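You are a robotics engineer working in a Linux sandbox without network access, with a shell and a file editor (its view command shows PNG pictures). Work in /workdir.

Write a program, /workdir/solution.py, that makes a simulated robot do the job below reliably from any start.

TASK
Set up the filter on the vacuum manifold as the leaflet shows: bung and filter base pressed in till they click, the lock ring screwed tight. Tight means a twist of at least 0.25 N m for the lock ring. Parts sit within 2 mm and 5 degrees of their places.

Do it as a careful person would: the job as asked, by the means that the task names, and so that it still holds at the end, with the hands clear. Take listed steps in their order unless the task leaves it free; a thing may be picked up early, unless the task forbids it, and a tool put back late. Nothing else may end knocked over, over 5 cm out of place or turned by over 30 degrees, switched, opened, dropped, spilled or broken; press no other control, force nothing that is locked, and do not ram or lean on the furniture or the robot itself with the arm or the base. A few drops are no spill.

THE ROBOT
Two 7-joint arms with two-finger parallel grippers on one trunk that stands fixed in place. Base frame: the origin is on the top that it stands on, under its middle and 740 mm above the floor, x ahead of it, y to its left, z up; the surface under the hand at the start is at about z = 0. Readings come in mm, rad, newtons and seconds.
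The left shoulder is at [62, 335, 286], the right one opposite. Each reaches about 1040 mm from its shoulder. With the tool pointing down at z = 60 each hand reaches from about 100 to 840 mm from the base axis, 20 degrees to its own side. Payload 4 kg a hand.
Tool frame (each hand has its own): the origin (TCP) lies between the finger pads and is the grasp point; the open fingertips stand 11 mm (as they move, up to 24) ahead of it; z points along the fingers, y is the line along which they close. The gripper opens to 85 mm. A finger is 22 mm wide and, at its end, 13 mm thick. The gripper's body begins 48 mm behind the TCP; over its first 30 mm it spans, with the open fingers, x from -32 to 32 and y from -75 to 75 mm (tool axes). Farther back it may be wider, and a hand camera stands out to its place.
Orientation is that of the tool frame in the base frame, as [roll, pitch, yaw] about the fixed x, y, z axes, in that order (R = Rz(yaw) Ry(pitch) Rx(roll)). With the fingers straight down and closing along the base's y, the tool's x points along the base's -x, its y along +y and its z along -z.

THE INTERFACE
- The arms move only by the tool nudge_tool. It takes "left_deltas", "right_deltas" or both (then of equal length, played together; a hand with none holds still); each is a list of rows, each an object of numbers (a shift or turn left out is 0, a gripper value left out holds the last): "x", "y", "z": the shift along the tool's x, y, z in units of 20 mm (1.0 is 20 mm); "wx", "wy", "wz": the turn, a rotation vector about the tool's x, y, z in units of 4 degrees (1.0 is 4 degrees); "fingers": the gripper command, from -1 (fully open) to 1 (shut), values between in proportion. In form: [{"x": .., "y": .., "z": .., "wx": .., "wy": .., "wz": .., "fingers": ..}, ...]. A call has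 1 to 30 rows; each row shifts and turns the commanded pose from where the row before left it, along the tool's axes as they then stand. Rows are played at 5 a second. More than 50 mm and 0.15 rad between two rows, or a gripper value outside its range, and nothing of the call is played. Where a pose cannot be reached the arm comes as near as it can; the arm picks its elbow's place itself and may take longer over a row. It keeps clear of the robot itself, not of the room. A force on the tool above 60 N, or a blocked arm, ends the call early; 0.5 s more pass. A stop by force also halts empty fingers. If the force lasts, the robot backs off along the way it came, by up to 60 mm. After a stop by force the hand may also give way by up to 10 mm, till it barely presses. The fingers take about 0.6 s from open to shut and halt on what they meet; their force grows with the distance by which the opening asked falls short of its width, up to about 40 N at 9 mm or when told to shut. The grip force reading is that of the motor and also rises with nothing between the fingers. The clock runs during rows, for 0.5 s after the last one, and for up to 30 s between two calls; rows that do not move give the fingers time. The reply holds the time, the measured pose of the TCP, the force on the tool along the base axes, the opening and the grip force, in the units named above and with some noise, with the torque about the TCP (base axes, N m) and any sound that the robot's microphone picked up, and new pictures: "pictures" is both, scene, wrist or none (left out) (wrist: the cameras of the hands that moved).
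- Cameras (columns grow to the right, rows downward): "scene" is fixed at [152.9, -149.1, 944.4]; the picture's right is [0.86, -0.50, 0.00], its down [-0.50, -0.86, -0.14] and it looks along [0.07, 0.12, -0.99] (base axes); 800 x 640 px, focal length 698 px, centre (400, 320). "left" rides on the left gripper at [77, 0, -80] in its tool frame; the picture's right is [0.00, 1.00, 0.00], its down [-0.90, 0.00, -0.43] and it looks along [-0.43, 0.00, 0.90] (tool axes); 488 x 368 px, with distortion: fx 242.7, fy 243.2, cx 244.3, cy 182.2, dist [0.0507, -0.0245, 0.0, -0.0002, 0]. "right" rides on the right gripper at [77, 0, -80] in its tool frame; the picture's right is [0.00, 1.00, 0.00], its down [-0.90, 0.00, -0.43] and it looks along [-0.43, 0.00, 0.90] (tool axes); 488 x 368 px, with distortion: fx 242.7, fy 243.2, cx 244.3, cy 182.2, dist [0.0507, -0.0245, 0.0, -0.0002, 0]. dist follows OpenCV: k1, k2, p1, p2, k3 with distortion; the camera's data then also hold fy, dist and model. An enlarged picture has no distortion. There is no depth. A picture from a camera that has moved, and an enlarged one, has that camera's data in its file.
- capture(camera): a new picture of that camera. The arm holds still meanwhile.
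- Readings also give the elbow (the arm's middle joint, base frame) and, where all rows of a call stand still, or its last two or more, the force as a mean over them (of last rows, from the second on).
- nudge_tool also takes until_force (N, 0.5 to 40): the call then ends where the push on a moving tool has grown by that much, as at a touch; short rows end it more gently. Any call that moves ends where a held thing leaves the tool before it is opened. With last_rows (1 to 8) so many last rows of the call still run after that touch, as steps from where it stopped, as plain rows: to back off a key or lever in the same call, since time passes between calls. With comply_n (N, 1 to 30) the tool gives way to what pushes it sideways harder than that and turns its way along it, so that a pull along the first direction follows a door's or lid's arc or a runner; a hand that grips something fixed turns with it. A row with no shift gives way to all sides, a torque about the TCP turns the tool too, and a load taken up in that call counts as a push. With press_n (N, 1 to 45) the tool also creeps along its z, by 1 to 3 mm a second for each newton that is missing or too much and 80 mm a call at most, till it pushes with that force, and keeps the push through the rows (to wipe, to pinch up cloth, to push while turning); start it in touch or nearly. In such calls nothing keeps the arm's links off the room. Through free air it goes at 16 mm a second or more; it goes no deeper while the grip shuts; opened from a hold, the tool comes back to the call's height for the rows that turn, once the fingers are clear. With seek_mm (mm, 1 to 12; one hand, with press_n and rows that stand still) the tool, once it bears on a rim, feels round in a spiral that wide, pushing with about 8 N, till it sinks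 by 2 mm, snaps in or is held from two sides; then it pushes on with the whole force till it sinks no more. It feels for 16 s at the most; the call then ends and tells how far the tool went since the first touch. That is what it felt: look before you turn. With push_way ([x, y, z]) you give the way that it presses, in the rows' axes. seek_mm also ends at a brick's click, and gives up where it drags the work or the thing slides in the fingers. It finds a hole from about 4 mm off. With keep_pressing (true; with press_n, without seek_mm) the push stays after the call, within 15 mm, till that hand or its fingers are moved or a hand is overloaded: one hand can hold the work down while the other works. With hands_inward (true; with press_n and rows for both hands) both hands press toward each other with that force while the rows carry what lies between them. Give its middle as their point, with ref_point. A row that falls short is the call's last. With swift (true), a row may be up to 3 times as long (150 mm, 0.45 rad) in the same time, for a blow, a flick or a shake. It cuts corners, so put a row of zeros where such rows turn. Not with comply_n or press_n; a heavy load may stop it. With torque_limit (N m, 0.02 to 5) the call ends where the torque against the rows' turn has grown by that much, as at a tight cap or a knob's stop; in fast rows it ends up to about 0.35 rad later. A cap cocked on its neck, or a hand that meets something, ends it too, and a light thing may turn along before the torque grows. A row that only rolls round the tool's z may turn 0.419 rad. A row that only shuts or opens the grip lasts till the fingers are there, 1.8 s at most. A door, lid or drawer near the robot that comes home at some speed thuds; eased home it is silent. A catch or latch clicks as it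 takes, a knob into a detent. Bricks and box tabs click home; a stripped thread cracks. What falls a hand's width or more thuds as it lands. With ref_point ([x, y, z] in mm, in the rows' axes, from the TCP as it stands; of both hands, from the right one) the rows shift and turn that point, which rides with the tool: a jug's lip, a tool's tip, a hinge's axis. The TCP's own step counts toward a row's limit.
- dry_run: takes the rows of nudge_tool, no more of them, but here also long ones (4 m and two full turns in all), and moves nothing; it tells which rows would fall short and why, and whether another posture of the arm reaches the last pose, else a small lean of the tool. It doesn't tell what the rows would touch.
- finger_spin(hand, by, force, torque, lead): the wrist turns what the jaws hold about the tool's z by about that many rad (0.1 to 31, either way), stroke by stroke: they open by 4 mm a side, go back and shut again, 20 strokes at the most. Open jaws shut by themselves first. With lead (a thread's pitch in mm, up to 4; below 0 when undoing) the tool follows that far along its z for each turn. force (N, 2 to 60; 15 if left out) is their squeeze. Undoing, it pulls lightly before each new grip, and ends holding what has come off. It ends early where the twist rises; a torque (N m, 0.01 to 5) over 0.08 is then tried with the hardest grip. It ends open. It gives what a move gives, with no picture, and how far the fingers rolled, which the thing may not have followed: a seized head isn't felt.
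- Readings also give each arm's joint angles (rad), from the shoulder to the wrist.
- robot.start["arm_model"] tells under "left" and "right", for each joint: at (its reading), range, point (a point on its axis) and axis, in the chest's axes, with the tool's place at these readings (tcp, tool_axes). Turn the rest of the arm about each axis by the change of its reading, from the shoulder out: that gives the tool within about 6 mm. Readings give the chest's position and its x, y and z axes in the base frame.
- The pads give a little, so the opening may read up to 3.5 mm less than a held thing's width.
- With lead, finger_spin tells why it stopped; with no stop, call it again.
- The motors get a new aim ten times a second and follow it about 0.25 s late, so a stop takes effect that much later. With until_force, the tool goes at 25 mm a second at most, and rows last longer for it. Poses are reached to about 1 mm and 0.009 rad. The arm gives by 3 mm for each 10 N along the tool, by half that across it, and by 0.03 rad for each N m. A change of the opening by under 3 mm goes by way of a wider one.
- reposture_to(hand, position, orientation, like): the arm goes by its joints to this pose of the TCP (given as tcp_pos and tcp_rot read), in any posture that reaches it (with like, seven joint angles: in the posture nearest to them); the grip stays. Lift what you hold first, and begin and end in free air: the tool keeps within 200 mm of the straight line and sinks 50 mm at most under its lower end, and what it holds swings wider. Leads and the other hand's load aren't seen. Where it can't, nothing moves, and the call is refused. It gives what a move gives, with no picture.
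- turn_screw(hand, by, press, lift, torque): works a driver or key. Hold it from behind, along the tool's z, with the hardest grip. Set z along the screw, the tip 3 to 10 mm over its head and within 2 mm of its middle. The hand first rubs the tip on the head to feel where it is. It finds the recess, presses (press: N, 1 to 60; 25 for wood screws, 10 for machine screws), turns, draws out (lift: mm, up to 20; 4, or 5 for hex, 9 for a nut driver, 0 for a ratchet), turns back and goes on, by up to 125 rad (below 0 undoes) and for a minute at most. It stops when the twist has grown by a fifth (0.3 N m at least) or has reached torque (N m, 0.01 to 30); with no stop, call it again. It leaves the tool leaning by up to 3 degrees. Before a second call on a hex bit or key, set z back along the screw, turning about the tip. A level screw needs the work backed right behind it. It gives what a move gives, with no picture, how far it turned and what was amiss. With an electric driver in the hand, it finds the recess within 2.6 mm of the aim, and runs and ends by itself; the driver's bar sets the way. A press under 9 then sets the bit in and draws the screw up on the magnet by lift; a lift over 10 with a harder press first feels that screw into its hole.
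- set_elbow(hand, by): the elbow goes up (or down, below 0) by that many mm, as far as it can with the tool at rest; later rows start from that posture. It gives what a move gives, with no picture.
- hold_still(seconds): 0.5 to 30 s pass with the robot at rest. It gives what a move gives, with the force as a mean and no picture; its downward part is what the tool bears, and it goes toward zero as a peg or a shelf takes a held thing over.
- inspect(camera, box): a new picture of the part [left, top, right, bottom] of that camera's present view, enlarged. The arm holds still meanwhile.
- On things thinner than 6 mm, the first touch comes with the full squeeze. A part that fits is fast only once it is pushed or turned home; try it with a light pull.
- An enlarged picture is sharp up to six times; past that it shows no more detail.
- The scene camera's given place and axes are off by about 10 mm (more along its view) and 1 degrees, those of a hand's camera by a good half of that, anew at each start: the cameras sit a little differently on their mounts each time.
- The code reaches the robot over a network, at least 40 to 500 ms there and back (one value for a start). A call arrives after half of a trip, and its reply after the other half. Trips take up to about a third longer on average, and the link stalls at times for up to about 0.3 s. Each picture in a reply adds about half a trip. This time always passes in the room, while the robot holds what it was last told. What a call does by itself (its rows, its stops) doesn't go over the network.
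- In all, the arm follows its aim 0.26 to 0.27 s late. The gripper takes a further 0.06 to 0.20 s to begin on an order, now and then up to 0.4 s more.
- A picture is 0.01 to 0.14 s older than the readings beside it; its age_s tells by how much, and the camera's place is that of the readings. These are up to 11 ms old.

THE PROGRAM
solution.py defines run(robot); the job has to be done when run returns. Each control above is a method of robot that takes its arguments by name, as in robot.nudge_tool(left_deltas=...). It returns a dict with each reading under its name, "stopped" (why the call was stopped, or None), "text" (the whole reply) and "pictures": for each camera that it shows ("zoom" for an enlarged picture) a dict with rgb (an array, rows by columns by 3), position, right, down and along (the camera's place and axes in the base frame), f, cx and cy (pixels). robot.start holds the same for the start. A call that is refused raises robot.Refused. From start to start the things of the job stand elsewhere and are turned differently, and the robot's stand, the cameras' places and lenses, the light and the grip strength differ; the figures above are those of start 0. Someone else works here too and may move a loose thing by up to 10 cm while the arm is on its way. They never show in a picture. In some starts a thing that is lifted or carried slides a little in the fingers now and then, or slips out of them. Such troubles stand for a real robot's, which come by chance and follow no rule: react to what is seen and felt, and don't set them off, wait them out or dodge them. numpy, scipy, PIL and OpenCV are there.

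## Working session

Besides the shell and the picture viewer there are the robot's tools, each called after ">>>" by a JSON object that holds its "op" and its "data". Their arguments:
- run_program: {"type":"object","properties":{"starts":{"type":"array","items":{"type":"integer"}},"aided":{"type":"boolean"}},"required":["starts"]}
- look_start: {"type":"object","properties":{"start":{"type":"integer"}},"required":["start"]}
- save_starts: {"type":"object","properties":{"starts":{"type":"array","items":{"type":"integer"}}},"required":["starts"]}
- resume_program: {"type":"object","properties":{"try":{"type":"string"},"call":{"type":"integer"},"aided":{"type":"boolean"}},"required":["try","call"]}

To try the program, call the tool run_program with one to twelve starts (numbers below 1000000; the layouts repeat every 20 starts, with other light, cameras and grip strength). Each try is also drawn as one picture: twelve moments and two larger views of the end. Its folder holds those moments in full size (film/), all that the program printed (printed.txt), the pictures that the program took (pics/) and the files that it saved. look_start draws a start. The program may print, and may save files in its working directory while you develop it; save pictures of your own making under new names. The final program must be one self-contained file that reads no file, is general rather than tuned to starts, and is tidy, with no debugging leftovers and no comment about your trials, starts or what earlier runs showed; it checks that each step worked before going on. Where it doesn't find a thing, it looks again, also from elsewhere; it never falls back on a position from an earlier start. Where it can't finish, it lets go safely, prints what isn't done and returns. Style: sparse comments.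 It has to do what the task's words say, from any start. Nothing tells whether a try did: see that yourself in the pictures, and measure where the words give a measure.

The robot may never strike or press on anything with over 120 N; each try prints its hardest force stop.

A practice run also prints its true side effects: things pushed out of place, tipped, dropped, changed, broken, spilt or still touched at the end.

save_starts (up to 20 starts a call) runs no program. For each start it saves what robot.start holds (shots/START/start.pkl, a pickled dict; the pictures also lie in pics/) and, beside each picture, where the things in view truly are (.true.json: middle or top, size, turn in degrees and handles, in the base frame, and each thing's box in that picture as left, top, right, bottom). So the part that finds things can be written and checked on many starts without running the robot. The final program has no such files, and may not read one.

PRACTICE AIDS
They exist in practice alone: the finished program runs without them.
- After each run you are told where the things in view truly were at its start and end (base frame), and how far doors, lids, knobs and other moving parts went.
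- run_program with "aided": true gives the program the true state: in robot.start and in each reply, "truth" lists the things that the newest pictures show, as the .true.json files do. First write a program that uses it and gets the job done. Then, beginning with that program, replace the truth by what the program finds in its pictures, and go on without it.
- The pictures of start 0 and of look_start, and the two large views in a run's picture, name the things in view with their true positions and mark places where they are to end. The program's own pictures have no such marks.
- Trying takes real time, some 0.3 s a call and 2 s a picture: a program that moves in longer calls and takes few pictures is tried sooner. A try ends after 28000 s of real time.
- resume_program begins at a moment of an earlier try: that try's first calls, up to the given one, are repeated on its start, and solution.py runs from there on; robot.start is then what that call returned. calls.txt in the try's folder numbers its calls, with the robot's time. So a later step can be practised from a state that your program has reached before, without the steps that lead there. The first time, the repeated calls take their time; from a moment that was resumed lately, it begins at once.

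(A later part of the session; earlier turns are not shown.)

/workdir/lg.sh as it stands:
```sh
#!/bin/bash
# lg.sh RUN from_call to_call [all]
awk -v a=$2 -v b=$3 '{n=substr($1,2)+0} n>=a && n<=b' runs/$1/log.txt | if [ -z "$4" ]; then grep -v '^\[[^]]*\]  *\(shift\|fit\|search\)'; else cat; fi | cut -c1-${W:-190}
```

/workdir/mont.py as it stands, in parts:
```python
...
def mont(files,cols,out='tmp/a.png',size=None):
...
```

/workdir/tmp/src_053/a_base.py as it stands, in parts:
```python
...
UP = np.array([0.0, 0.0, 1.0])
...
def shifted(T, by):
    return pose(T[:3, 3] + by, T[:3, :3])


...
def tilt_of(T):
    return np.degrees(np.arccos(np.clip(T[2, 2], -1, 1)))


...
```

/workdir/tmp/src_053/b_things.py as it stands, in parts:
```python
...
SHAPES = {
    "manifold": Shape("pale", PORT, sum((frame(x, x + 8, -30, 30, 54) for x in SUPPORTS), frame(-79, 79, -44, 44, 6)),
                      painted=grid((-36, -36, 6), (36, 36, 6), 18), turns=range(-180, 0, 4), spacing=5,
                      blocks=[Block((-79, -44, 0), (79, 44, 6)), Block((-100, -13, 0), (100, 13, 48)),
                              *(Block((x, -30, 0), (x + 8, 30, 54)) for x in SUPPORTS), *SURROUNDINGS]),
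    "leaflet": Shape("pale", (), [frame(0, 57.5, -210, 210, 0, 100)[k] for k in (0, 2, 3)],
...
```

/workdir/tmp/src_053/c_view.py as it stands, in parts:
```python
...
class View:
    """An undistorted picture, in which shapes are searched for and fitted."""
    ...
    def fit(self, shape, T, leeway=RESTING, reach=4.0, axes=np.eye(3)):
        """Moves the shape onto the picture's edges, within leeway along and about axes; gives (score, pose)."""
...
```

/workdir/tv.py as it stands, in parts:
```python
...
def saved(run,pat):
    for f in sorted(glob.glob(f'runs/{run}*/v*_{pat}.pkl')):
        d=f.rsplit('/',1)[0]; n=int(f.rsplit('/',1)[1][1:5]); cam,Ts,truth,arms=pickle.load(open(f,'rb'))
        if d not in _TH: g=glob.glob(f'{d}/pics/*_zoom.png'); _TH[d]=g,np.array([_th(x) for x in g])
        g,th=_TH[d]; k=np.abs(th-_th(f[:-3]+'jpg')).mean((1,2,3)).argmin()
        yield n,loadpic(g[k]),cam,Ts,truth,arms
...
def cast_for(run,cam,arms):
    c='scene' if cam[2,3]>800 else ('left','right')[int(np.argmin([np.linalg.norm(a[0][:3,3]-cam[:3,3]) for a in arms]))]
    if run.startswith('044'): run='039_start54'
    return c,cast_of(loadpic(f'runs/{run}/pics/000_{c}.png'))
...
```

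```bash
cd /workdir && W=200 ./lg.sh 053_start205 32 60 all | cut -c1-200; echo; W=200 ./lg.sh 052_start185 32 50 all | cut -c1-200; cat runs/053_start205/printed.txt | tail -30
```

```text
[32 118s cpu57]    search port 0.80 [297.1   84.84  33.  ] tilt 0 2.6s 
[32 118s cpu57]    fit port 0.82 [297.13  85.31  34.82] moved [0.03 0.46 1.82] tilt 0.0 
[32 118s cpu58]   adjust_cameras [296.91  84.87  66.  ] miss [0.12 0.07 0.06 0.15 0.03 0.12 0.11 0.08 0.03 0.15 0.12 0.05] [-2.95  1.22 16.52] [ 0.06  0.54 -0.22] [1.18 5.62 7.07] [-0.45 -0.4  -0.28] 
[32 118s cpu58] === step; stack [] []
[32 118s cpu58]   plan right [ 350. -240.  410.] h60 t0 way [410] from q [ 0.71  0.63 -0.5   1.28  0.29  1.3   1.25] 0.6s
[34 126s cpu61]    search stand 0.86 [203.96 -39.81   0.  ] tilt 0 2.1s 
[34 126s cpu62]    search bung 0.29 [425.93 282.15  15.  ] tilt 0 0.8s 
[34 126s cpu64]    search bung 0.25 [ 587.12 -119.96   24.67] tilt 25 1.3s 
[34 126s cpu66]    search bung 0.21 [ 587.91 -118.23   23.89] tilt 60 1.3s 
[34 126s cpu68]    search bung 0.25 [ 587.43 -120.48   26.76] tilt 155 1.3s 
[34 126s cpu72]    search base 0.80 [301.88 -68.    36.  ] tilt 180 1.4s 
[34 126s cpu73]    search base 0.23 [231.9   64.11  42.  ] tilt 180 0.9s 
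[34 126s cpu74]    search base 0.34 [157.   -17.65  66.  ] tilt 0 1.0s 
[34 126s cpu75]    search disc 0.79 [170.03 -30.26  42.  ] tilt 0 1.0s 
[34 126s cpu77]    search funnel 0.74 [149.91 159.33  42.5 ] tilt 0 2.0s 
[34 126s cpu78]    search funnel 0.23 [245.25  69.87  48.5 ] tilt 0 1.1s 
[34 126s cpu79]    search funnel 0.28 [156.87 -14.22  72.5 ] tilt 0 1.1s 
[34 126s cpu80]    search ring 0.85 [285.28 225.77  10.5 ] tilt 0 0.9s 
[34 126s cpu80]   noticed ['stand', 'base', 'disc', 'funnel', 'ring']
[34 126s cpu82]    search bung 0.28 [425.9  282.23  15.  ] tilt 0 1.2s 
[34 126s cpu85]    search bung 0.22 [ 588.87 -120.01   24.67] tilt 25 1.2s 
[34 126s cpu86]    search bung 0.22 [ 588.02 -118.17   23.89] tilt 60 1.2s 
[34 126s cpu88]    search bung 0.25 [ 588.22 -120.59   26.76] tilt 155 1.3s 
[34 126s cpu90]   noticed []
[34 126s cpu90] take bung
[34 126s cpu91]   plan left [250.   0. 290.] h-30 t0 way [411, 290] from q [-0.13  0.21  0.58  1.31 -0.12  1.64  0.69] 1.3s
[36 162s cpu92]    fit stand 0.80 [204.56 -35.87   0.  ] moved [0.59 3.94 0.  ] tilt 0.0 
[36 162s cpu92]    fit base 0.80 [301.44 -63.9   36.  ] moved [-0.45  4.1   0.  ] tilt 180.0 
[36 162s cpu92]    fit disc 0.79 [170.83 -26.04  42.  ] moved [0.8  4.21 0.  ] tilt 0.0 
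[36 162s cpu92]    fit funnel 0.68 [151.84 162.9   42.5 ] moved [1.93 3.57 0.  ] tilt 0.0 
[36 162s cpu92]   noticed ['stand', 'base', 'disc', 'funnel']
[36 162s cpu93]   plan left [140.   0. 290.] h-60 t0 way [290, 290] from q [ 0.8   0.21 -0.31  1.69  0.07  1.24 -0.6 ] 0.9s
[38 166s cpu93]    fit stand 0.82 [204.56 -36.16  -0.  ] moved [ 0.01 -0.29 -0.  ] tilt 0.0 
[38 166s cpu95]    search base 0.36 [151.44 176.25  36.  ] tilt 0 1.5s 
[38 166s cpu97]    search base 0.28 [171.23 -35.57  66.  ] tilt 0 0.9s 
[38 166s cpu97]    fit disc 0.85 [170.91 -26.02  42.  ] moved [0.08 0.03 0.  ] tilt 0.0 
[38 166s cpu97]    fit funnel 0.72 [151.84 162.53  42.5 ] moved [-0.   -0.37  0.  ] tilt 0.0 
[38 166s cpu97]   noticed ['stand', 'disc', 'funnel']
[38 166s cpu98]   plan left [470.   0. 290.] h-30 t0 way [291, 290] from q [ 0.9   0.13 -0.47  1.79  0.06  1.24 -0.35] 1.0s
[40 175s cpu99]    fit base 0.74 [301.98 -64.35  36.  ] moved [ 0.55 -0.46  0.  ] tilt 180.0 
[40 175s cpu99]   noticed ['base']
[40 175s cpu100]   plan left [250. 220. 290.] h0 t0 way [290, 290] from q [ 0.58  0.55 -0.2   1.18  0.1   1.42 -0.23] 0.9s
[42 181s cpu100]    fit funnel 0.73 [151.5  163.12  42.5 ] moved [-0.34  0.59 -0.  ] tilt 0.0 
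[42 181s cpu101]    fit ring 0.84 [285.47 227.78  10.5 ] moved [ 0.18  2.01 -0.  ] tilt 0.0 
[42 181s cpu101]   noticed ['funnel', 'ring']
[42 181s cpu101]   plan left [400. 540. 410.] h0 t0 way [410] from q [ 0.4  -0.19 -0.09  2.06 -0.01  1.26 -0.49] 0.5s
[43 186s cpu102]   plan right [ 250. -220.  290.] h60 t0 way [290] from q [ 0.15 -0.01 -0.13  1.54 -0.    1.61  0.76] 0.6s
[45 189s cpu104]   noticed []
[45 189s cpu105]   plan right [ 350. -240.  410.] h60 t0 way [410] from q [ 0.22 -0.18 -0.24  2.07 -0.04  1.25  0.6 ] 0.4s
[46 194s cpu106]   plan left [470. 220. 290.] h-30 t0 way [290] from q [-0.07  0.22  0.64  1.33 -0.13  1.63  0.69] 0.9s
[48 199s cpu107]    search bung 0.73 [425.07 282.56  15.  ] tilt 0 1.1s 
[48 199s cpu107]    fit ring 0.78 [285.92 227.37  10.5 ] moved [ 0.45 -0.41 -0.  ] tilt 0.0 
[48 199s cpu107]   noticed ['bung', 'ring']
[48 199s cpu109]   plan left [425. 283.  78.] h-135 t-0 way [292, 78] from q [ 0.45  0.28  0.25  1.58 -0.07  1.29  0.33] 1.7s
[50 207s cpu109]    fit bung 0.83 [424.64 282.86  15.  ] moved [-0.43  0.3  -0.  ] tilt 0.0 
[50 207s cpu109]    fit freely bung 0.75 [424.81 283.    14.81] moved [ 0.17  0.15 -0.19] tilt 0.6 
[55 216s cpu109]   fingers left 0 -> 34.0 44.1 at [425.6 282.6  43.4] F [ 0.14 -0.08  0.55] 0.0s
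[57 219s cpu109] put_on left
[57 219s cpu110]   plan left [297.  85. 154.] h-135 t-0 way [154, 154] from q [ 0.11  0.45 -0.02  2.07  0.02  0.61  2.2 ] 1.0s
[60 224s cpu111]    fit bung 0.22 [296.33  86.7  127.05] moved [0.77 0.9  0.74] tilt 0.5 
[60 224s cpu111]    fit bung 0.33 [296.91  87.31 126.91] moved [0.66 0.81 0.61] tilt 3.1 
[60 224s cpu112]    fit bung 0.39 [297.43  87.77 128.37] moved [0.26 0.33 2.  ] tilt 7.6 
[60 224s cpu112]    fit bung 0.22 [297.51  87.77 124.25] moved [ 0.34  0.34 -0.12] tilt 7.7 
[60 224s cpu112]    fit bung 0.20 [294.52  85.   127.19] moved [0.56 0.83 0.64] tilt 8.5 
[60 224s cpu113]   gauge bung foot [ 0.67  0.   43.39] -> [ 0.67  0.   43.39] turned 0.0

[32 114s cpu51]    search port 0.78 [296.86  86.18  37.  ] tilt 0 1.6s 
[32 114s cpu52]    fit port 0.78 [296.88  85.9   36.05] moved [ 0.02 -0.29 -0.95] tilt 0.0 
[32 114s cpu52]   adjust_cameras [296.97  84.83  66.  ] miss [0.29 0.09 0.04 0.09 0.16 0.31 0.15 0.19 0.08 0.06 0.08 0.02] [-1.88  2.98  0.1 ] [-0.06  0.46  0.34] [  5.96  -0.89 -10.53] [-0.65  0.06 -
[32 114s cpu52] === step; stack [] []
[32 114s cpu53]   plan right [ 350. -240.  410.] h60 t0 way [410] from q [ 0.76  0.62 -0.41  1.28  0.24  1.3   1.29] 1.0s
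[34 122s cpu57]    search stand 0.57 [215.68 -30.5   -0.  ] tilt 0 2.7s 
[34 122s cpu58]    search bung 0.60 [425.22 281.16  15.  ] tilt 0 1.4s 
[34 122s cpu60]    search base 0.62 [306.08 -57.25  36.  ] tilt 180 2.1s 
[34 122s cpu63]    search base 0.42 [280.12 -49.56  66.  ] tilt 180 1.3s 
[34 122s cpu64]    search disc 0.73 [180.27 -20.88  42.  ] tilt 0 1.1s 
[34 122s cpu67]    search funnel 0.70 [163.17 163.35  42.5 ] tilt 0 2.5s 
[34 122s cpu72]    search ring 0.71 [292.21 227.01  10.5 ] tilt 0 1.2s 
[34 122s cpu72]   noticed ['stand', 'bung', 'base', 'disc', 'funnel', 'ring']
[34 122s cpu72] take bung
[34 122s cpu75]   plan left [425. 281.  78.] h-135 t-0 way [409, 200, 78] from q [-0.16  0.22  0.54  1.3  -0.12  1.65  0.68] 3.3s
[34 122s cpu77]   plan left [425. 281. 250.] h-135 t0 way [250] from q [-0.16  0.22  0.54  1.3  -0.12  1.65  0.68] 1.5s
[36 151s cpu77]    fit bung 0.69 [424.49 282.69  15.  ] moved [-0.72  1.53  0.  ] tilt 0.0 
[36 151s cpu78]    search bung 0.73 [424.77 282.92  15.  ] tilt 0 1.4s 
[36 151s cpu79]    fit ring 0.32 [285.38 227.57  10.5 ] moved [-6.83  0.57  0.  ] tilt 0.0 
[36 151s cpu79]    search ring 0.32 [285.41 227.57  10.5 ] tilt 0 0.8s 
[36 151s cpu79]   noticed ['bung']
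[36 151s cpu80]   plan left [425. 283.  78.] h-135 t-0 way [78] from q [ 0.12  0.21 -0.02  1.82  0.01  1.12  2.21] 1.1s
[38 158s cpu81]    fit bung 0.80 [424.81 282.53  15.  ] moved [ 0.04 -0.39  0.  ] tilt 0.0 
[38 158s cpu81]    fit freely bung 0.72 [424.87 282.57  15.19] moved [0.06 0.03 0.19] tilt 0.7 
[43 167s cpu81]   fingers left 0 -> 33.8 31.0 at [424.9 282.5  43.1] F [-0.02 -0.11  0.01] 0.0s
[45 170s cpu81] put_on left
[45 170s cpu82]   plan left [297.  85. 154.] h-135 t0 way [154, 154] from q [ 0.14  0.46  0.01  2.06 -0.01  0.62  2.24] 1.3s
[48 176s cpu83]    fit bung 0.69 [298.1   84.63 126.41] moved [0.38 0.09 0.11] tilt 0.1 
[48 176s cpu83]    fit bung 0.69 [298.14  84.67 126.33] moved [0.42 0.13 2.03] tilt 0.1 
[48 176s cpu83]    fit bung 0.69 [298.18  84.7  126.27] moved [0.46 0.16 3.97] tilt 0.1 
[48 176s cpu83]   gauge bung foot [-0.04 -0.   43.1 ] -> [-0.55 -0.2  43.13] turned 0.2
Trouble: the funnel slipped out of the fingers.
Trouble: the funnel doesn't sit right.
Trouble: the funnel can't be reached.
Trouble: the funnel isn't where it seemed to be.
Trouble: the funnel can't be reached.
The filter is set up.
sounds ['snap', 'thud', 'snap'] calls 592 pics 84 cpu 1260 time 2065.4
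```

```bash
cd /workdir && ls runs/053_start205/pics | sed -n 1,80p | tr '\n' ' '; sed -n 55,62p runs/053_start205/calls.txt | cut -c1-200; ls runs/052_start185/pics | sed -n 28,44p | tr '\n' ' '; cat mont.py
```

```text
000_left.json 000_left.png 000_right.json 000_right.png 000_scene.json 000_scene.png 001_zoom.json 001_zoom.png 009_zoom.json 009_zoom.png 012_zoom.json 012_zoom.png 013_zoom.json 013_zoom.png 016_zoom.json 016_zoom.png 019_zoom.json 019_zoom.png 022_zoom.json 022_zoom.png 025_zoom.json 025_zoom.png 028_zoom.json 028_zoom.png 032_zoom.json 032_zoom.png 035_zoom.json 035_zoom.png 038_zoom.json 038_zoom.png 041_zoom.json 041_zoom.png 044_zoom.json 044_zoom.png 047_zoom.json 047_zoom.png 050_zoom.json 050_zoom.png 053_zoom.json 053_zoom.png 055_zoom.json 055_zoom.png 058_zoom.json 058_zoom.png 060_zoom.json 060_zoom.png 064_zoom.json 064_zoom.png 068_zoom.json 068_zoom.png 070_zoom.json 070_zoom.png 082_zoom.json 082_zoom.png 100_zoom.json 100_zoom.png 138_zoom.json 138_zoom.png 141_zoom.json 141_zoom.png 143_zoom.json 143_zoom.png 146_zoom.json 146_zoom.png 154_zoom.json 154_zoom.png 163_zoom.json 163_zoom.png 166_zoom.json 166_zoom.png 168_zoom.json 168_zoom.png 179_zoom.json 179_zoom.png 203_zoom.json 203_zoom.png 206_zoom.json 206_zoom.png 208_zoom.json 208_zoom.png 55 215.6 s nudge_tool
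56 217.4 s nudge_tool
57 218.9 s nudge_tool
58 222.8 s nudge_tool
59 224.1 s nudge_tool
60 224.3 s inspect
61 229.2 s nudge_tool
62 230.9 s nudge_tool
034_zoom.png 036_zoom.json 036_zoom.png 040_zoom.json 040_zoom.png 043_zoom.json 043_zoom.png 045_zoom.json 045_zoom.png 048_zoom.json 048_zoom.png 051_zoom.json 051_zoom.png 053_zoom.json 053_zoom.png 065_zoom.json 065_zoom.png import sys,glob
from PIL import Image, ImageDraw
def mont(files,cols,out='tmp/a.png',size=None):
    ims=[Image.open(f).convert('RGB') if isinstance(f,str) else Image.fromarray(f) for f in files]
    w,h=size or (max(i.size[0] for i in ims),max(i.size[1] for i in ims))
    im=Image.new('RGB',(w*cols,h*((len(ims)+cols-1)//cols)))
    for k,i in enumerate(ims):
        if size: i=i.resize(size)
        if isinstance(files[k],str): ImageDraw.Draw(i).text((3,3),files[k].split('/')[-1],fill=(255,255,0))
        im.paste(i,((k%cols)*w,(k//cols)*h))
    im.save(out)
if __name__=='__main__':
    mont(sys.argv[2:],int(sys.argv[1]))
```

```bash
cd /workdir && python3 -c "
from mont import mont
p='runs/053_start205/pics/'
mont([p+'070_zoom.png',p+'082_zoom.png',p+'100_zoom.png',p+'138_zoom.png','runs/052_start185/pics/053_zoom.png','runs/052_start185/pics/065_zoom.png'],3,size=(520,440))
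"
```

```text
(no output)
```

View /workdir/tmp/a.png

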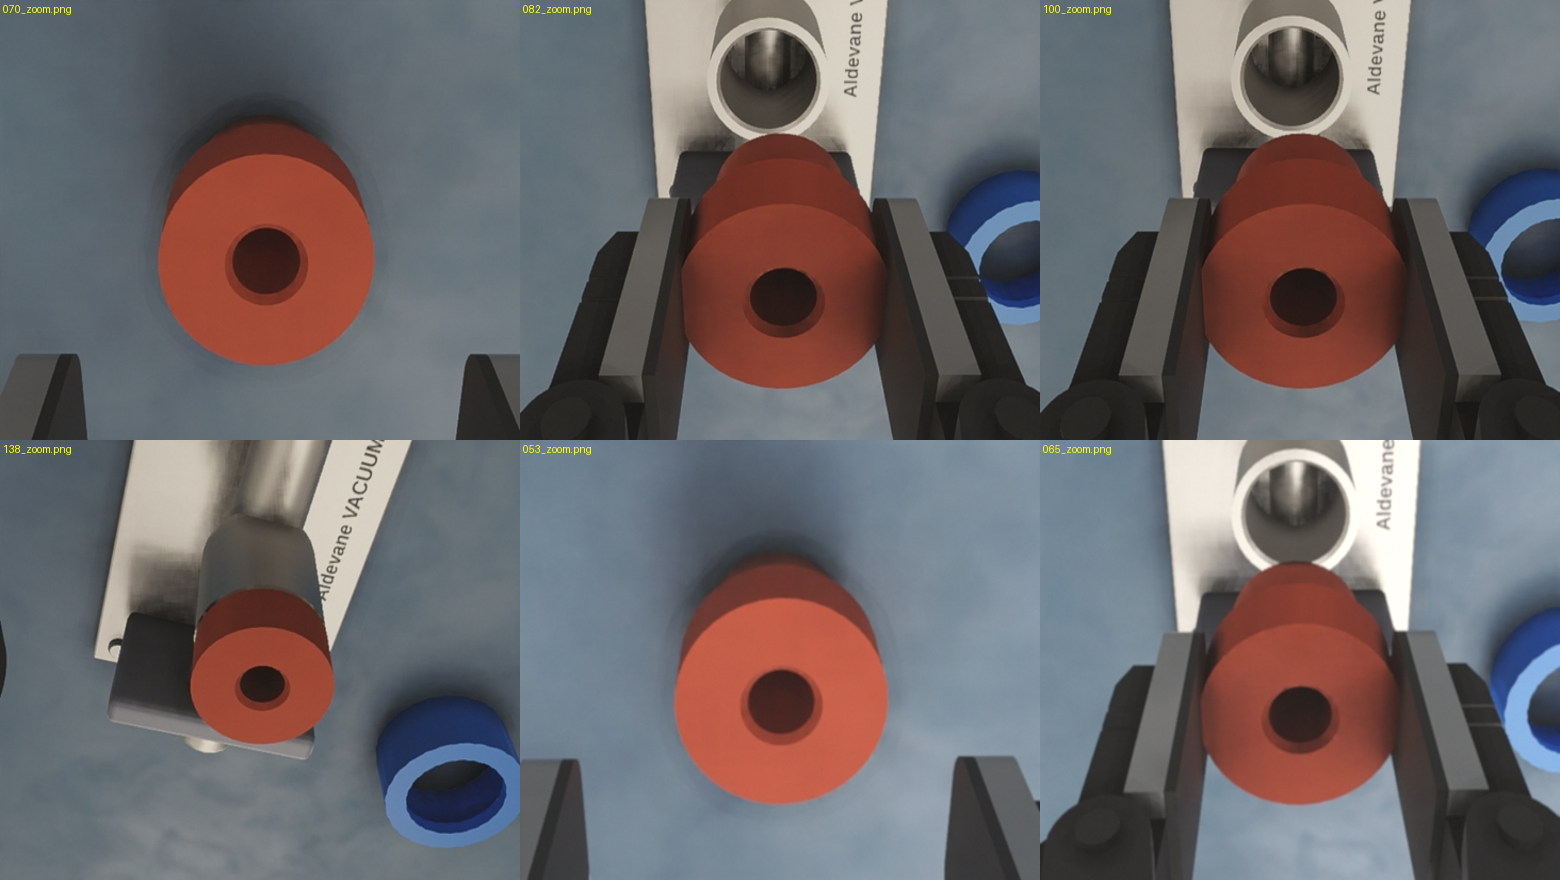

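```bash
cd /workdir && cat dev.py | head -120; cat build.py; ls -t t*.py | head -5; cat t53.py | head -50
```

```text
# ---- dev
import time, pickle, sys
np.set_printoptions(precision=2, suppress=True, linewidth=200)
NM={'bung':'rubber bung','base':'filter base','disc':'sintered filter disc','funnel':'filter funnel','ring':'lock ring','stand':'filter parts stand','leaflet':'filter leaflet'}
DEV={'n':0,'job':None,'truth':{},'pic':0}
def LOG(*a):
    j=DEV['job']; open('log.txt','a').write(f"[{DEV['n']} {j.link.reading['time'] if j else 0:.0f}s cpu{time.process_time():.0f}] "+' '.join(map(str,a))+'\n')
_call=Link.call
def call(self,control,**k):
    DEV['n']+=1
    try: r=_call(self,control,**k)
    except self.robot.Refused as e: LOG('REFUSED',control,e); raise
    ex=[l[:150] for l in r['text'].split('\n') if not l.startswith(('time','left_','right_','chest','left joints','right joints','hardest','stops so','truth','taken'))]
    if ex and control!='inspect': LOG('   !',ex)
    if control=='inspect': DEV['pic']+=1
    for t in r.get('truth',[]) or []: DEV['truth'][t['name']]=t
    return r
Link.call=call
def tru(name):
    t=DEV['truth'].get(NM.get(name)); return (t['centre'],t['tilt']) if t else ''
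_vi=View.__init__
def vi(self,picture,camera,cast): _vi(self,picture,camera,cast); self.id=DEV['n']; self.rgb=picture['rgb']; self.camera=camera; self.picture=picture; self.last=None
View.__init__=vi
def snap(v,items,tag):
    im=np.ascontiguousarray(np.asarray(v.rgb)[...,::-1]).copy()
    for sh,T in items:
        if T is None: continue
        for u in v.project(sh.outline(T,v.eye)[0]): cv2.circle(im,tuple(np.rint(u).astype(int).tolist()),1,(255,0,255),-1)
    cv2.imwrite(f'v{v.id:04d}_{tag}.jpg',im)
    pickle.dump((v.camera,[T for _,T in items],DEV['truth'],[(a.pose,a.grip) for a in DEV['job'].arms]),open(f'v{v.id:04d}_{tag}.pkl','wb'))
def nameof(shape): return next((n for n,s in SHAPES.items() if s is shape or (s.paint==shape.paint and s.height==shape.height and n in PARTS)),'?')
_fit=View.fit; _search=View.search
def search(self,shape,*a,**k):
    DEV['quiet']=True; t=time.process_time(); r=_search(self,shape,*a,**k); DEV['quiet']=False; n=nameof(shape); b=best_of(r)
    if b[0]>0.2: LOG(f'   search {n} {b[0]:.2f}',shape.centre(b[1]),f'tilt {tilt_of(b[1]):.0f} {time.process_time()-t:.1f}s',tru(n))
    return r
_ff=View.fit_freely
def ff(self,shape,T):
    DEV['quiet']=True; r=_ff(self,shape,T); DEV['quiet']=False; n=nameof(shape)
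    if r[0]>0.25: LOG(f'   fit freely {n} {r[0]:.2f}',shape.centre(r[1]),'moved',shape.centre(r[1])-shape.centre(T),f'tilt {tilt_of(r[1]):.1f}',tru(n))
    if not DEV.get('noticing') and (self.last is None or r[0]>self.last): self.last=r[0]; snap(self,[(shape,r[1])],n)
    return r
View.fit_freely=ff
def fit(self,shape,T,leeway=RESTING,*a,**k):
    r=_fit(self,shape,T,leeway,*a,**k); n=nameof(shape)
    if not DEV.get('quiet'):
        if r[0]>0.2: LOG(f'   fit {n} {r[0]:.2f}',shape.centre(r[1]),'moved',shape.centre(r[1])-shape.centre(T),f'tilt {tilt_of(r[1]):.1f}',tru(n))
        if not DEV.get('noticing') and (self.last is None or r[0]>self.last): self.last=r[0]; snap(self,[(shape,r[1])],n)
    return r
View.search=search; View.fit=fit
_notice=Job.notice
def notice(self,view,names,*a,**k):
    DEV['noticing']=True; r=_notice(self,view,names,*a,**k); DEV['noticing']=False
    LOG('  noticed',r); snap(view,[(SHAPES[n],self.things[n]) for n in r],'notice'); return r
Job.notice=notice
def wrap(cls,name,show=None):
    f=getattr(cls,name)
    def g(self,*a,**k):
        if show is None: LOG(name,*[x.side if isinstance(x,Arm) else x for x in a if isinstance(x,(Arm,str))])
        t=time.process_time()
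        try: r=f(self,*a,**k)
        except Failed as e: LOG('FAILED in',name,e); raise
        if show: LOG(' ',name,show(self,r,*a),f'{time.process_time()-t:.1f}s')
        return r
    setattr(cls,name,g)
for n in('find_port','take','put_on','put_down','tighten','click_bung','let_go','screw','back_out','make_room','shove'): wrap(Job,n)
def desc(T): return f"{T[:3,3].round(0)} h{heading_of(np.cross(T[:3,1],-UP)):.0f} t{np.degrees(np.arcsin(np.clip(T[2,0],-1,1))):.0f}"
wrap(Planner,'plan',lambda s,r,*a:f"{r[0].arm.side} {desc(r[0].stops[0])} way {['J' if isinstance(w,Posture) else round(w[2,3]) for w in r[1]]} from q {r[0].arm.read('joint angles')}")
wrap(Job,'adjust_cameras',lambda s,r,*a:f"{r[0]} miss {r[1]} "+' '.join(f"{x.mount_error[:3,3]} {np.degrees(turn_of(x.mount_error[:3,:3]))}" for x in s.arms))
wrap(Job,'sits',lambda s,r,arms,n,z:f"{n} {r} {s.things[n][:3,3]-s.axis-UP*z} tilt {tilt_of(s.things[n]):.1f}")
wrap(Job,'sink',lambda s,r,arm,z,l:f"push {r:.1f} at {arm.pose[:3,3]} over {arm.pose[2,3]-z:.1f} F {arm.force}"+(f" foot-axis {(arm.pose@arm.grip)[:3,3]-s.axis}" if arm.load else ''))
_gg=Job.gauge_grip
def gg(self,arm):
    a=arm.grip; _gg(self,arm); LOG('  gauge',arm.load,'foot',a[:3,3],'->',arm.grip[:3,3],f'turned {angle_between(a,arm.grip):.1f}')
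Job.gauge_grip=gg
wrap(Arm,'fingers',lambda s,r,o:f"{s.side} {o:.0f} -> {s.read('opening')} {s.read('grasp_force')} at {s.pose[:3,3]} F {s.force}")
_tw=Job.twist
def tw(self,arm):
    holder=arm.other; r=_tw(self,arm); LOG(f'   twist {r:.2f}',arm.read('moment'),holder.read('moment'),desc(arm.pose),arm.force,holder.read('force')); return r
Job.twist=tw
_shift=Arm.shift
def shift(self,by,*a,**k):
    r=_shift(self,by,*a,**k); LOG('     shift',np.array(by),'->',self.pose[:3,3],self.force,'STOP' if r else ''); return r
Arm.shift=shift
_ke=Arm.keep_elbow
def ke(self,place):
    a=self.read('elbow'); P=self.pose; _ke(self,place); LOG('   elbow off',a-place,'->',self.read('elbow')-place,'tool moved',(self.pose-P)[:3,3])
Arm.keep_elbow=ke
_re=Arm.raise_elbow
def re_(self,by):
    a=self.read('elbow'); q=self.read('joint angles'); _re(self,by); LOG('   raise_elbow',self.side,round(by),a,'->',self.read('elbow'),q,self.read('joint angles'))
Arm.raise_elbow=re_
_fo=Planner.follow
def fo(self,arm,stops,opening=None):
    tr=self.rehearse(arm,arm.read('joint angles'),arm.pose,stops); _fo(self,arm,stops,opening)
    if tr is not None:
        d=np.linalg.norm(arm.links(tr[-1])[0][3]-arm.read('elbow'))
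        if d>60: LOG(f'   ELBOW off by {d:.0f}',arm.read('elbow'),arm.read('joint angles'),'rehearsed',tr[-1],f'least q2 {abs(tr[:,1]).min():.2f}')
Planner.follow=fo
_ns=Job.next_step
def ns(self):
    pickle.dump((self.things,self.stack,self.scene_error,self.axis,self.tight,self.link.sounds,[(a.mount,a.mount_error,a.load,a.grip) for a in self.arms]),open(f"state{DEV['n']:04d}.pkl",'wb'))
    LOG('=== step; stack',self.stack,self.link.sounds); return _ns(self)
Job.next_step=ns
def run(robot):
    if RESUME: robot.start['pictures']={c:robot.capture(camera=c)['pictures'][c] for c in ('scene','left','right')}
    j=Job(robot); DEV['job']=j
    if RESUME:
        DEV['n']=RESUME[0]; st=pickle.loads(RESUME[1]); j.things.update(st[0]); j.stack,j.scene_error,j.axis,j.tight,j.link.sounds=st[1:6]; j.heard=len(j.link.sounds); j.shaken=True
        for a,s in zip(j.arms,st[6]): a.mount,a.mount_error,a.load,a.grip=s
    try: j.do()
    finally: print('sounds',j.link.sounds,'calls',DEV['n'],'pics',DEV['pic'],'cpu',round(time.process_time()),'time',j.link.reading['time'])
import sys,glob
s=''.join(open(f).read() for f in sorted(glob.glob('src/*.py')))
if len(sys.argv)>1:
    s+=open('dev.py').read()
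    if 'drop' in sys.argv[1]: s+=open('drop.py').read()
    if len(sys.argv)>2:
        f=glob.glob(f'runs/{sys.argv[2]}*/state{int(sys.argv[3]):04d}.pkl')[0]; s+=f"RESUME=({sys.argv[3]},{open(f,'rb').read()!r})\n"
    else: s+="RESUME=None\n"
open('solution.py','w').write(s); compile(s,'solution.py','exec')
t53.py
t52.py
t51.py
t50.py
t49.py
from tv import *
P=SHAPES['port']
for run in sys.argv[1:]:
    out=[]
    for k,(n,pic,cam,Ts,truth,arms) in enumerate(saved(run,'port')):
        if k%6>2 and not '173' in run or k>11: continue
        c,cast=cast_for(run,cam,arms); v=View(pic,cam,cast)
        mid=v.eye+v.axes@np.r_[(v.size/2-0.5-v.principal)/v.f,1]; d=mid-v.eye; port=v.eye+d*(PORT_TOP-v.eye[2])/d[2]
        r=[]
        for doubt in (8,20):
            t=time.process_time(); s,T=best_of(v.search(P,grid(port[:2]-10-doubt,port[:2]+10+doubt,P.step),range(-doubt,doubt+1,4)))
            s,T=v.fit(P,T,(50,50,30,1e-4,1e-4,1),reach=1.2); r.append((s,T[:3,3],time.process_time()-t))
        out.append(f"{n}{c[0]} {r[0][0]:.2f}/{r[1][0]:.2f} z{r[1][1][2]:.0f} d{np.linalg.norm(r[0][1]-r[1][1]):.1f}")
    print(run,' | '.join(out),f'{r[1][2]:.0f}s',flush=True)
```

```bash
cd /workdir && cat src/c_view.py; sed -n 60,207p src/d_arm.py
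```

```text
# ---------------------------------------------------------------- seeing

RESTING = (50, 50, 0.01, 1e-4, 1e-4, 1)
LOOSE = (5, 5, 5, 0.1, 0.1, 0.1)
SEEN, SURE = 0.4, 0.6
MAT_COOL, MAT_LIGHT = 0.27, 4.9


def ranked(fits):
    """Fits, each a (score, pose), with the best first."""
    return sorted(fits, key=lambda fit: -fit[0])


def best_of(fits):
    return ranked([(0.0, None), *fits])[0]


def camera_of(picture):
    axes = np.column_stack([picture["right"], picture["down"], picture["along"]])
    return pose(picture["position"], Rotation.from_matrix(axes).as_matrix())


def tone_of(picture):
    return np.log(cv2.GaussianBlur(np.asarray(picture["rgb"], np.float32), (0, 0), 0.8) + 8)


def cast_of(picture):
    """A camera's colour cast, by how blue the mat looks in a wide picture."""
    red, _, blue = np.moveaxis(tone_of(picture), 2, 0)
    return np.float32([-0.5, 0, 0.5]) * float(np.percentile(blue - red, 85) - MAT_COOL)


class View:
    """An undistorted picture, in which shapes are searched for and fitted."""

    def __init__(self, picture, camera, cast):
        self.eye, self.axes = camera[:3, 3], camera[:3, :3]
        self.f, self.principal = picture["f"], np.array([picture["cx"], picture["cy"]]) - 0.5
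        self.tone = tone_of(picture) - cast
        self.size = np.array(self.tone.shape[1::-1])
        red, green, blue = np.moveaxis(self.tone, 2, 0)
        cool = blue - red
        mat = abs(cool - MAT_COOL) < 0.11
        mat_cool, mat_light = MAT_COOL, MAT_LIGHT
        if mat.mean() > 0.03:
            mat_cool, mat_light = np.median(cool[mat]), np.median(green[mat])
        pale = ramp(mat_cool - cool, 0.05, 0.13) * ramp(cool, -0.45, -0.3)
        self.paints = {"red": ramp(red - green, 0.3, 0.5), "blue": ramp(cool - mat_cool, 0.25, 0.42), "pale": pale,
                       "yellow": ramp(green - blue, 0.25, 0.45) * ramp(red - green, 0.55, 0.4),
                       "white": pale * ramp(green - mat_light, 0, 0.2),
                       "glass": pale * ramp(green - mat_light, 0.55, 0.35) * ramp(green - mat_light, -0.5, -0.3)}
        gx, gy = (cv2.Sobel(self.tone, cv2.CV_32F, d, 1 - d) / 8 for d in (1, 0))
        along, across = (gx * gx - gy * gy).sum(2), 2 * (gx * gy).sum(2)
        strength, angle = ramp(np.hypot(along, across) ** 0.5, 0.01, 0.04), np.arctan2(across, along) / 2
        self.edges = np.array([strength * np.cos(angle - k * np.pi / 12) ** 16 for k in range(12)])

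    def project(self, points):
        seen = self.axes.T @ points.reshape(-1, 3).T - (self.eye @ self.axes)[:, None]
        pixels = seen[:2] * (self.f / np.maximum(seen[2], 1)) + self.principal[:, None]
        return pixels.T.reshape(*points.shape[:-1], 2)

    def scale(self, point):
        return self.f / max((point - self.eye) @ self.axes[:, 2], 30)

    def hide(self, balls):
        """Takes the paint off what the balls cover."""
        for ball in balls[(balls[:, :3] - self.eye) @ self.axes[:, 2] > balls[:, 3] + 30]:
            middle, radius = np.int32(self.project(ball[:3])).tolist(), int(ball[3] * self.scale(ball[:3]))
            for paint in self.paints.values():
                cv2.circle(paint, middle, radius, 0, -1)

    def normals(self, points, ways):
        """The directions across the edges in the picture, and their numbers among self.edges."""
        normals = unit(self.project(points + 0.1 * ways) - self.project(points))[:, ::-1] * [1, -1]
        return normals, np.rint(np.arctan2(normals[:, 1], normals[:, 0]) * 12 / np.pi).astype(int) % 12

    def read(self, image, pixels, layer=0):
        column, row = (np.rint(pixels[..., k]).astype(np.int32) for k in (0, 1))
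        inside = (column >= 0) & (column < self.size[0]) & (row >= 0) & (row < self.size[1])
        return image.take((layer * self.size[1] + row) * self.size[0] + column, mode="clip") * inside

    def paint_match(self, shape, T, faces, shifts=np.zeros(3)):
        painted, bare = (self.read(self.paints[shape.paint], self.project(points + shifts[..., None, :]))
                         for points in (faces, carried(T, shape.bare)))
        return np.maximum(painted.sum(-1) / max(len(faces), 1) - bare.sum(-1) / max(len(shape.bare), 1), 0)

    def nearest_edges(self, points, normals, reach):
        """For each point the offset in pixels to the best edge along its normal, and how clear that edge is."""
        offsets = np.arange(-reach - 1, reach + 1.01, 0.5)
        scan = (self.project(points)[:, None] + offsets[:, None] * normals[:, None]).astype(np.float32)
        tones = cv2.remap(self.tone, scan[..., 0], scan[..., 1], cv2.INTER_CUBIC, borderMode=cv2.BORDER_REPLICATE)
        slope = np.linalg.norm(tones[:, 2:] - tones[:, :-2], axis=2)
        before, here, after = slope[:, :-2], slope[:, 1:-1], slope[:, 2:]
        found = offsets[2:-2] + 0.25 * (before - after) / np.minimum(before - 2 * here + after, -1e-6)
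        peak = (here >= before) & (here >= after)
        best = np.arange(len(points)), (peak * np.sqrt(here) / (1 + (offsets[2:-2] / reach) ** 2)).argmax(1)
        inside = ((scan[:, [0, -1]] >= 0) & (scan[:, [0, -1]] < self.size)).all((1, 2))
        return np.clip(found[best], -reach, reach), (peak * ramp(here, 0.01, 0.04))[best] * inside

    def fit(self, shape, T, leeway=RESTING, reach=4.0, axes=np.eye(3)):
        """Moves the shape onto the picture's edges, within leeway along and about axes; gives (score, pose)."""
        scale = self.scale(shape.centre(T))
        fine = max(2, 0.6 * scale)
        stiffness, moved = np.diag((fine / np.array(leeway)) ** 2), np.zeros(6)
        for pixels in np.geomspace(max(fine, reach * scale), fine, 8):
            points, ways, _ = shape.outline(T, self.eye)
            normals, _ = self.normals(points, ways)
            offsets, clear = self.nearest_edges(points, normals, pixels)
            centre = shape.centre(T)
            motions = [*axes.T, *(np.cross(axis, points - centre) for axis in axes.T)]
            J = np.column_stack([((self.project(points + 1e-3 * m) - self.project(points)) * normals).sum(1) * 1e3
                                 for m in motions])
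            change = np.zeros(6)
            for _ in range(4):
                weight = 100 / len(points) * clear / (1 + (3 * (offsets - J @ change) / pixels) ** 2)
                change = np.linalg.solve(J.T * weight @ J + stiffness, J.T * weight @ offsets - stiffness @ moved)
            moved += change
            T = pose(centre + axes @ change[:3], turn(axes @ change[3:])) @ shifted(T, -centre)
        return self.rate(shape, T, fine), T

    def fit_freely(self, shape, T):
        """A fit in any tilt and height. So much freedom flatters, which the score allows for."""
        for reach in (6, 4, 2):
            score, T = self.fit(shape, T, LOOSE, reach)
        return score - 0.1, T

    def rate(self, shape, T, fine):
        points, ways, faces = shape.outline(T, self.eye)
        normals, layers = self.normals(points, ways)
        offsets, _ = self.nearest_edges(points, normals, fine)
        match = self.read(self.edges, self.project(points) + offsets[:, None] * normals, layers)
        return (match * ramp(abs(offsets) / fine, 1, 0.5)).mean() * np.sqrt(self.paint_match(shape, T, faces))

    def search(self, shape, spots, floors=(0,), tilts=(0,)):
        """The likeliest fits of the shape resting over one of the spots."""
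        if not len(spots):
            return []
        step = shape.step
        width = 2 * int(0.6 * step * self.scale(np.r_[spots.mean(0), 0]) + 0.5) + 1
        edges = np.array([cv2.dilate(e, np.ones((width, width), np.uint8)) for e in self.edges])
        rests = [(heading, tilt, floor) for tilt in tilts for floor in floors
                 for heading in (range(0, 360, 12) if tilt % 180 else shape.turns)]
        tiles = np.floor(spots / (20 * step)) @ [1, 1000]
        found = {}
        for tile in np.unique(tiles):
            here = padded(spots[tiles == tile])
            columns = self.project(here[:, None] + grid((0, 0, 0), (0, 0, 70), 10))
            if self.read(self.paints[shape.paint], columns).max() < 0.7:
                continue
            for rest in rests:
                T = shape.resting(here.mean(0)[:2], *rest)
                points, ways, faces = shape.outline(T, self.eye)
                painted = self.paint_match(shape, T, faces[::1 + len(faces) // 20], here - here.mean(0))
                shifts, painted = (here - here.mean(0))[painted > 0.3], painted[painted > 0.3]
                if len(shifts):
                    match = self.read(edges, self.project(points + shifts[:, None]), self.normals(points, ways)[1])
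                    scores = match.mean(1) * np.sqrt(painted)
                    for _ in range(3):
                        best = shifts[scores.argmax()]
                        found.setdefault(rest[1:], []).append((scores.max(), shifted(T, best), tile))
                        scores = scores * (np.linalg.norm(shifts - best, axis=1) > 1.5 * step)
        fits = []
        for kind in found.values():
            tried = []
            for _, T, tile in ranked(kind):
                if len(tried) < 6 or (len(tried) < 9 and tile not in tried):
                    tried.append(tile)
                    fits.append(self.fit(shape, T, reach=1.2 * step))
        return fits
        self.tool = chest @ pose(model["tcp"], Rotation.from_matrix(np.transpose(model["tool_axes"])).as_matrix())
        self.lens = start["pictures"][side]
        self.mount, self.mount_error = np.linalg.inv(self.pose) @ camera_of(self.lens), np.eye(4)
        self.force, self.load, self.grip, self.width = np.zeros(3), None, None, None
        self.other, self.parked, self.leans, self.halted_at = None, None, False, None

    def read(self, name):
        return np.array(self.link.reading[f"{self.side}_{name}"])

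    @property
    def pose(self):
        return pose(self.read("tcp_pos"), Rotation.from_euler("xyz", self.read("tcp_rot")).as_matrix())

    @property
    def camera(self):
        return self.pose @ self.mount @ self.mount_error

    def links(self, q):
        """The joints' points and axes, and the tool's pose."""
        R, t, points, axes = np.eye(3), np.zeros(3), np.empty((7, 3)), np.empty((7, 3))
        for i in range(7):
            points[i], axes[i] = R @ self.points[i] + t, R @ self.axes[i]
            R = R @ turn(self.axes[i] * (q[i] - self.rest[i]))
            t = points[i] - R @ self.points[i]
        return points, axes, pose(t, R) @ self.tool

    def solve(self, q, goal):
        for _ in range(2):
            points, axes, T = self.links(q)
            J = np.vstack([np.cross(axes, T[:3, 3] - points).T / 1000, axes.T])
            error = np.r_[(goal[:3, 3] - T[:3, 3]) / 1000, turn_of(goal[:3, :3] @ T[:3, :3].T)]
            q = q + J.T @ np.linalg.solve(J @ J.T + 1e-6 * np.eye(6), error)
        return q

    def margin(self, q):
        return min((q - self.ranges[:, 0]).min(), (self.ranges[:, 1] - q).min())

    def postures(self, goal, swivels=range(-45, 46, 15)):
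        """Joint angles that reach the goal with the elbow up."""
        points, axes, straight = self.links(np.zeros(7))
        shoulder, (upper, fore, hand) = points[1], np.diff([*points[[1, 3, 5], 2], straight[2, 3]])
        wrist = goal[:3, 3] - hand * goal[:3, 2]
        span, way = np.linalg.norm(wrist - shoulder), unit(wrist - shoulder)
        if not abs(upper - fore) < span < upper + fore:
            return []
        bend = np.arccos((span ** 2 - upper ** 2 - fore ** 2) / (2 * upper * fore))
        rise = np.arctan2(fore * np.sin(bend), upper + fore * np.cos(bend))

        def zyz(M, s):
            return (np.arctan2(s * M[1, 2], s * M[0, 2]), s * np.arccos(M[2, 2].clip(-1, 1)),
                    np.arctan2(s * M[2, 1], -s * M[2, 0]))

        found = []
        for swivel, s, t in product(np.radians(swivels), (1, -1), (1, -1)):
            y = turn(way * swivel) @ unit(np.cross(UP, way))
            z = turn(-y * rise) @ way
            top = np.column_stack([np.cross(y, z), y, z])
            rest = (top @ turn([0, bend, 0])).T @ goal[:3, :3] @ straight[:3, :3].T
            found.append(np.r_[zyz(top, s), bend, zyz(rest, t)] * np.round(axes[:, 1] + axes[:, 2]))
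        return [self.solve(q, goal) for q in found if self.margin(q) > 0.1]

    def balls(self, q, hand, T=None, girth=50):
        points, _, modelled = self.links(q)
        limbs = np.vstack([np.linspace(points[1], points[3], 6)[1:], np.linspace(points[3], points[5], 6)[1:]])
        return np.vstack([padded(limbs, girth), balls_at(modelled if T is None else T, hand)])

    def limbs(self, q):
        """The arm without its hand, and with room for the bulge of its elbow."""
        balls = self.balls(q, np.zeros((0, 4)))
        balls[4, 3] += 30
        return balls

    def berth(self):
        """The room that the robot keeps the other arm out of, which is wide round the links."""
        balls = self.balls(self.read("joint angles"), hand_balls(self.read("opening")), self.pose, girth=105)
        return np.vstack([balls, np.r_[self.points[1], 80]])

    def bulk(self):
        """Balls that cover the white of the arm and of its column."""
        balls = self.balls(self.read("joint angles"), hand_balls(0), self.pose, girth=60)
        column = np.linspace(self.points[1] * (1, 1, 0), self.points[1], 5)
        return np.vstack([balls[balls[:, 3] > 40], padded(column, 65)])

    def play(self, way, opening=None, rest=0, **options):
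        """Takes the tool from where it is through the poses; gives why it was stopped, if it was."""
        rows, start = [], self.pose
        for A, B in zip([start] + way, way):
            step = np.linalg.inv(A) @ B
            values = np.r_[step[:3, 3] / 20, np.degrees(turn_of(step[:3, :3])) / 4]
            rows.append(dict(zip(("x", "y", "z", "wx", "wy", "wz"), values.tolist())))
        rows += [{"x": 0.0} for _ in range(rest)]
        if opening is not None:
            rows[0]["fingers"] = float(1 - 2 * opening / 85)
        for k in range(0, len(rows), 30):
            reply = self.link.call("nudge_tool", **{f"{self.side}_deltas": rows[k:k + 30]}, **options)
            self.force = np.array(reply.get(f"{self.side}_mean force", reply[f"{self.side}_force"]))
            leant, self.leans = self.leans, "leant on" in reply["text"]
            self.check_load()
            if self.leans and not leant:
                self.back_off([start] + way)
            if reply["stopped"]:
                return reply["stopped"]

    def back_off(self, way):
        """Goes back a little along the way on which it was stopped."""
        self.halted_at = self.pose
        k = np.argmin([np.linalg.norm((T - self.pose)[:3, 3]) + angle_between(T, self.pose) for T in way])
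        self.play(steps(self.pose, way[max(k - 2, 0):max(k, 1)][::-1], 10), rest=2)
        raise Stopped(f"the {self.side} arm was stopped on its way")

    def move(self, stops, stride=30.0, **options):
        way = [self.pose] + steps(self.pose, stops, stride)
        if self.play(way[1:], rest=2, **options) or np.linalg.norm((self.pose - stops[-1])[:3, 3]) > 15:
            self.back_off(way)

    def shift(self, by, stride=30.0, **options):
        return self.play(steps(self.pose, [shifted(self.pose, by)], stride), rest=3, **options)

    def raise_elbow(self, by):
        self.link.call("set_elbow", hand=self.side, by=float(by))

    def keep_elbow(self, place):
        """Brings the elbow back up; over many strokes it creeps outward."""
        off = place - self.read("elbow")
        if np.linalg.norm(off) > 35:
            self.raise_elbow(off[2] + 10)

    def fingers(self, opening):
        self.play([], opening, rest=1)

    def pinch(self, name, opening=0):
        before, (least, most) = self.read("opening"), PARTS[name].widths
        self.fingers(opening)
        if not least < self.read("opening") < most:
            self.fingers(before)
            raise Failed(f"the fingers missed the {name}")

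    def check_load(self):
        if self.load and self.read("opening") < self.width - 5:
            name, self.load = self.load, None
            self.fingers(self.width + 12)
            raise Failed(f"the {name} slipped out of the fingers")

    def look(self, point, radius=1e4):
        seen = carried(np.linalg.inv(self.camera), point)
        scale = self.lens["f"] / max(seen[2], 1)
        middle = seen[:2] * scale + (self.lens["cx"], self.lens["cy"])
        return self.link.view(self.side, self.camera, middle, radius * scale)
```

```bash
cd /workdir && cat tv.py && cat > t54.py <<'EOF'
from tv import *
for run,name in (('053_start205','bung'),('052_start185','bung')):
  for n,pic,cam,Ts,truth,arms in saved(run,name):
    for P,G in arms:
        if G is None or np.linalg.norm((P@G-Ts[0])[:3,3])>12 or n>100: continue
        c,cast=cast_for(run,cam,arms); v=View(pic,cam,cast); shape=SHAPES[name]
        for slid in range(-10,5,2):
            s,T=v.fit(shape,shifted(P@G,UP*-slid),(1,0.3,3,1e-4,0.01,1e-4),2,P[:3,:3])
            print(run,n,slid,f'{s:.2f}',(np.linalg.inv(P)@T)[:3,3].round(2),f'{tilt_of(T):.1f}')
EOF
OMP_NUM_THREADS=1 python3 t54.py
```

```text
import pickle,json,glob,time,sys
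exec(''.join(open(f).read() for f in sorted(glob.glob('src/*.py'))))
from mont import mont
np.set_printoptions(precision=2,suppress=True,linewidth=200)
NM={'bung':'rubber bung','base':'filter base','disc':'sintered filter disc','funnel':'filter funnel','ring':'lock ring','stand':'filter parts stand','leaflet':'filter leaflet'}
def draw(v,rgb,items,k=1):
    im=cv2.resize(np.ascontiguousarray(rgb),None,fx=k,fy=k,interpolation=cv2.INTER_CUBIC)
    for n,T in items:
        if T is None: continue
        for u in v.project((SHAPES[n] if isinstance(n,str) else n).outline(T,v.eye)[0]): cv2.circle(im,tuple(np.rint((u+.5)*k-.5).astype(int).tolist()),1 if k>1 else 0,(255,0,255),-1)
    return im
def loadpic(f):
    d=json.load(open(f.replace('.png','.json'))); d['rgb']=cv2.imread(f)[...,::-1]; return d
def start(i):
    st=pickle.load(open(f'shots/{i}/start.pkl','rb')); T={}
    for f in glob.glob(f'shots/{i}/pics/*.true.json'):
        for t in json.load(open(f))['things']: T[t['name']]=t
    return st,T
_TH={}
def _th(f): return cv2.resize(cv2.imread(f),(40,32),interpolation=cv2.INTER_AREA).astype(np.float32)
def saved(run,pat):
    for f in sorted(glob.glob(f'runs/{run}*/v*_{pat}.pkl')):
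        d=f.rsplit('/',1)[0]; n=int(f.rsplit('/',1)[1][1:5]); cam,Ts,truth,arms=pickle.load(open(f,'rb'))
        if d not in _TH: g=glob.glob(f'{d}/pics/*_zoom.png'); _TH[d]=g,np.array([_th(x) for x in g])
        g,th=_TH[d]; k=np.abs(th-_th(f[:-3]+'jpg')).mean((1,2,3)).argmin()
        yield n,loadpic(g[k]),cam,Ts,truth,arms
class R:
    class Refused(Exception): pass
def job(i):
    r=R(); r.start=start(i%20)[0]; return Job(r)
def cast_for(run,cam,arms):
    c='scene' if cam[2,3]>800 else ('left','right')[int(np.argmin([np.linalg.norm(a[0][:3,3]-cam[:3,3]) for a in arms]))]
    if run.startswith('044'): run='039_start54'
    return c,cast_of(loadpic(f'runs/{run}/pics/000_{c}.png'))
OLD={}; exec(''.join(open(f).read() for f in sorted(glob.glob('tmp/src_044/*.py'))),OLD)
053_start205 60 -10 0.69 [ 0.11  0.15 39.39] 0.2
053_start205 60 -8 0.69 [ 0.09  0.16 39.42] 0.2
053_start205 60 -6 0.69 [ 0.05  0.16 39.47] 0.2
053_start205 60 -4 0.69 [ 0.01  0.16 39.51] 0.2
053_start205 60 -2 0.70 [-0.06  0.16 39.58] 0.2
053_start205 60 0 0.22 [-0.49  0.09 42.65] 0.5
053_start205 60 2 0.14 [ 0.36  0.03 46.34] 0.4
053_start205 60 4 0.13 [-0.08 -0.11 48.15] 0.5
053_start205 76 -10 0.68 [ 0.18  0.15 39.33] 0.3
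053_start205 76 -8 0.68 [ 0.15  0.15 39.36] 0.3
053_start205 76 -6 0.70 [ 0.07  0.15 39.44] 0.3
053_start205 76 -4 0.69 [ 0.03  0.16 39.49] 0.3
053_start205 76 -2 0.69 [-0.01  0.16 39.52] 0.3
053_start205 76 0 0.19 [ 0.01  0.04 42.44] 0.2
053_start205 76 2 0.13 [ 0.09 -0.05 46.81] 0.2
053_start205 76 4 0.11 [ 0.2  -0.17 48.05] 0.2
052_start185 48 -10 0.15 [-0.49 -0.05 31.56] 0.2
052_start185 48 -8 0.13 [-0.44 -0.02 35.18] 0.1
052_start185 48 -6 0.69 [-0.28 -0.21 42.78] 0.1
052_start185 48 -4 0.69 [-0.33 -0.2  42.85] 0.1
052_start185 48 -2 0.69 [-0.4  -0.2  42.94] 0.1
052_start185 48 0 0.69 [-0.43 -0.2  42.99] 0.1
052_start185 48 2 0.69 [-0.49 -0.2  43.07] 0.1
052_start185 48 4 0.69 [-0.55 -0.2  43.13] 0.1
```

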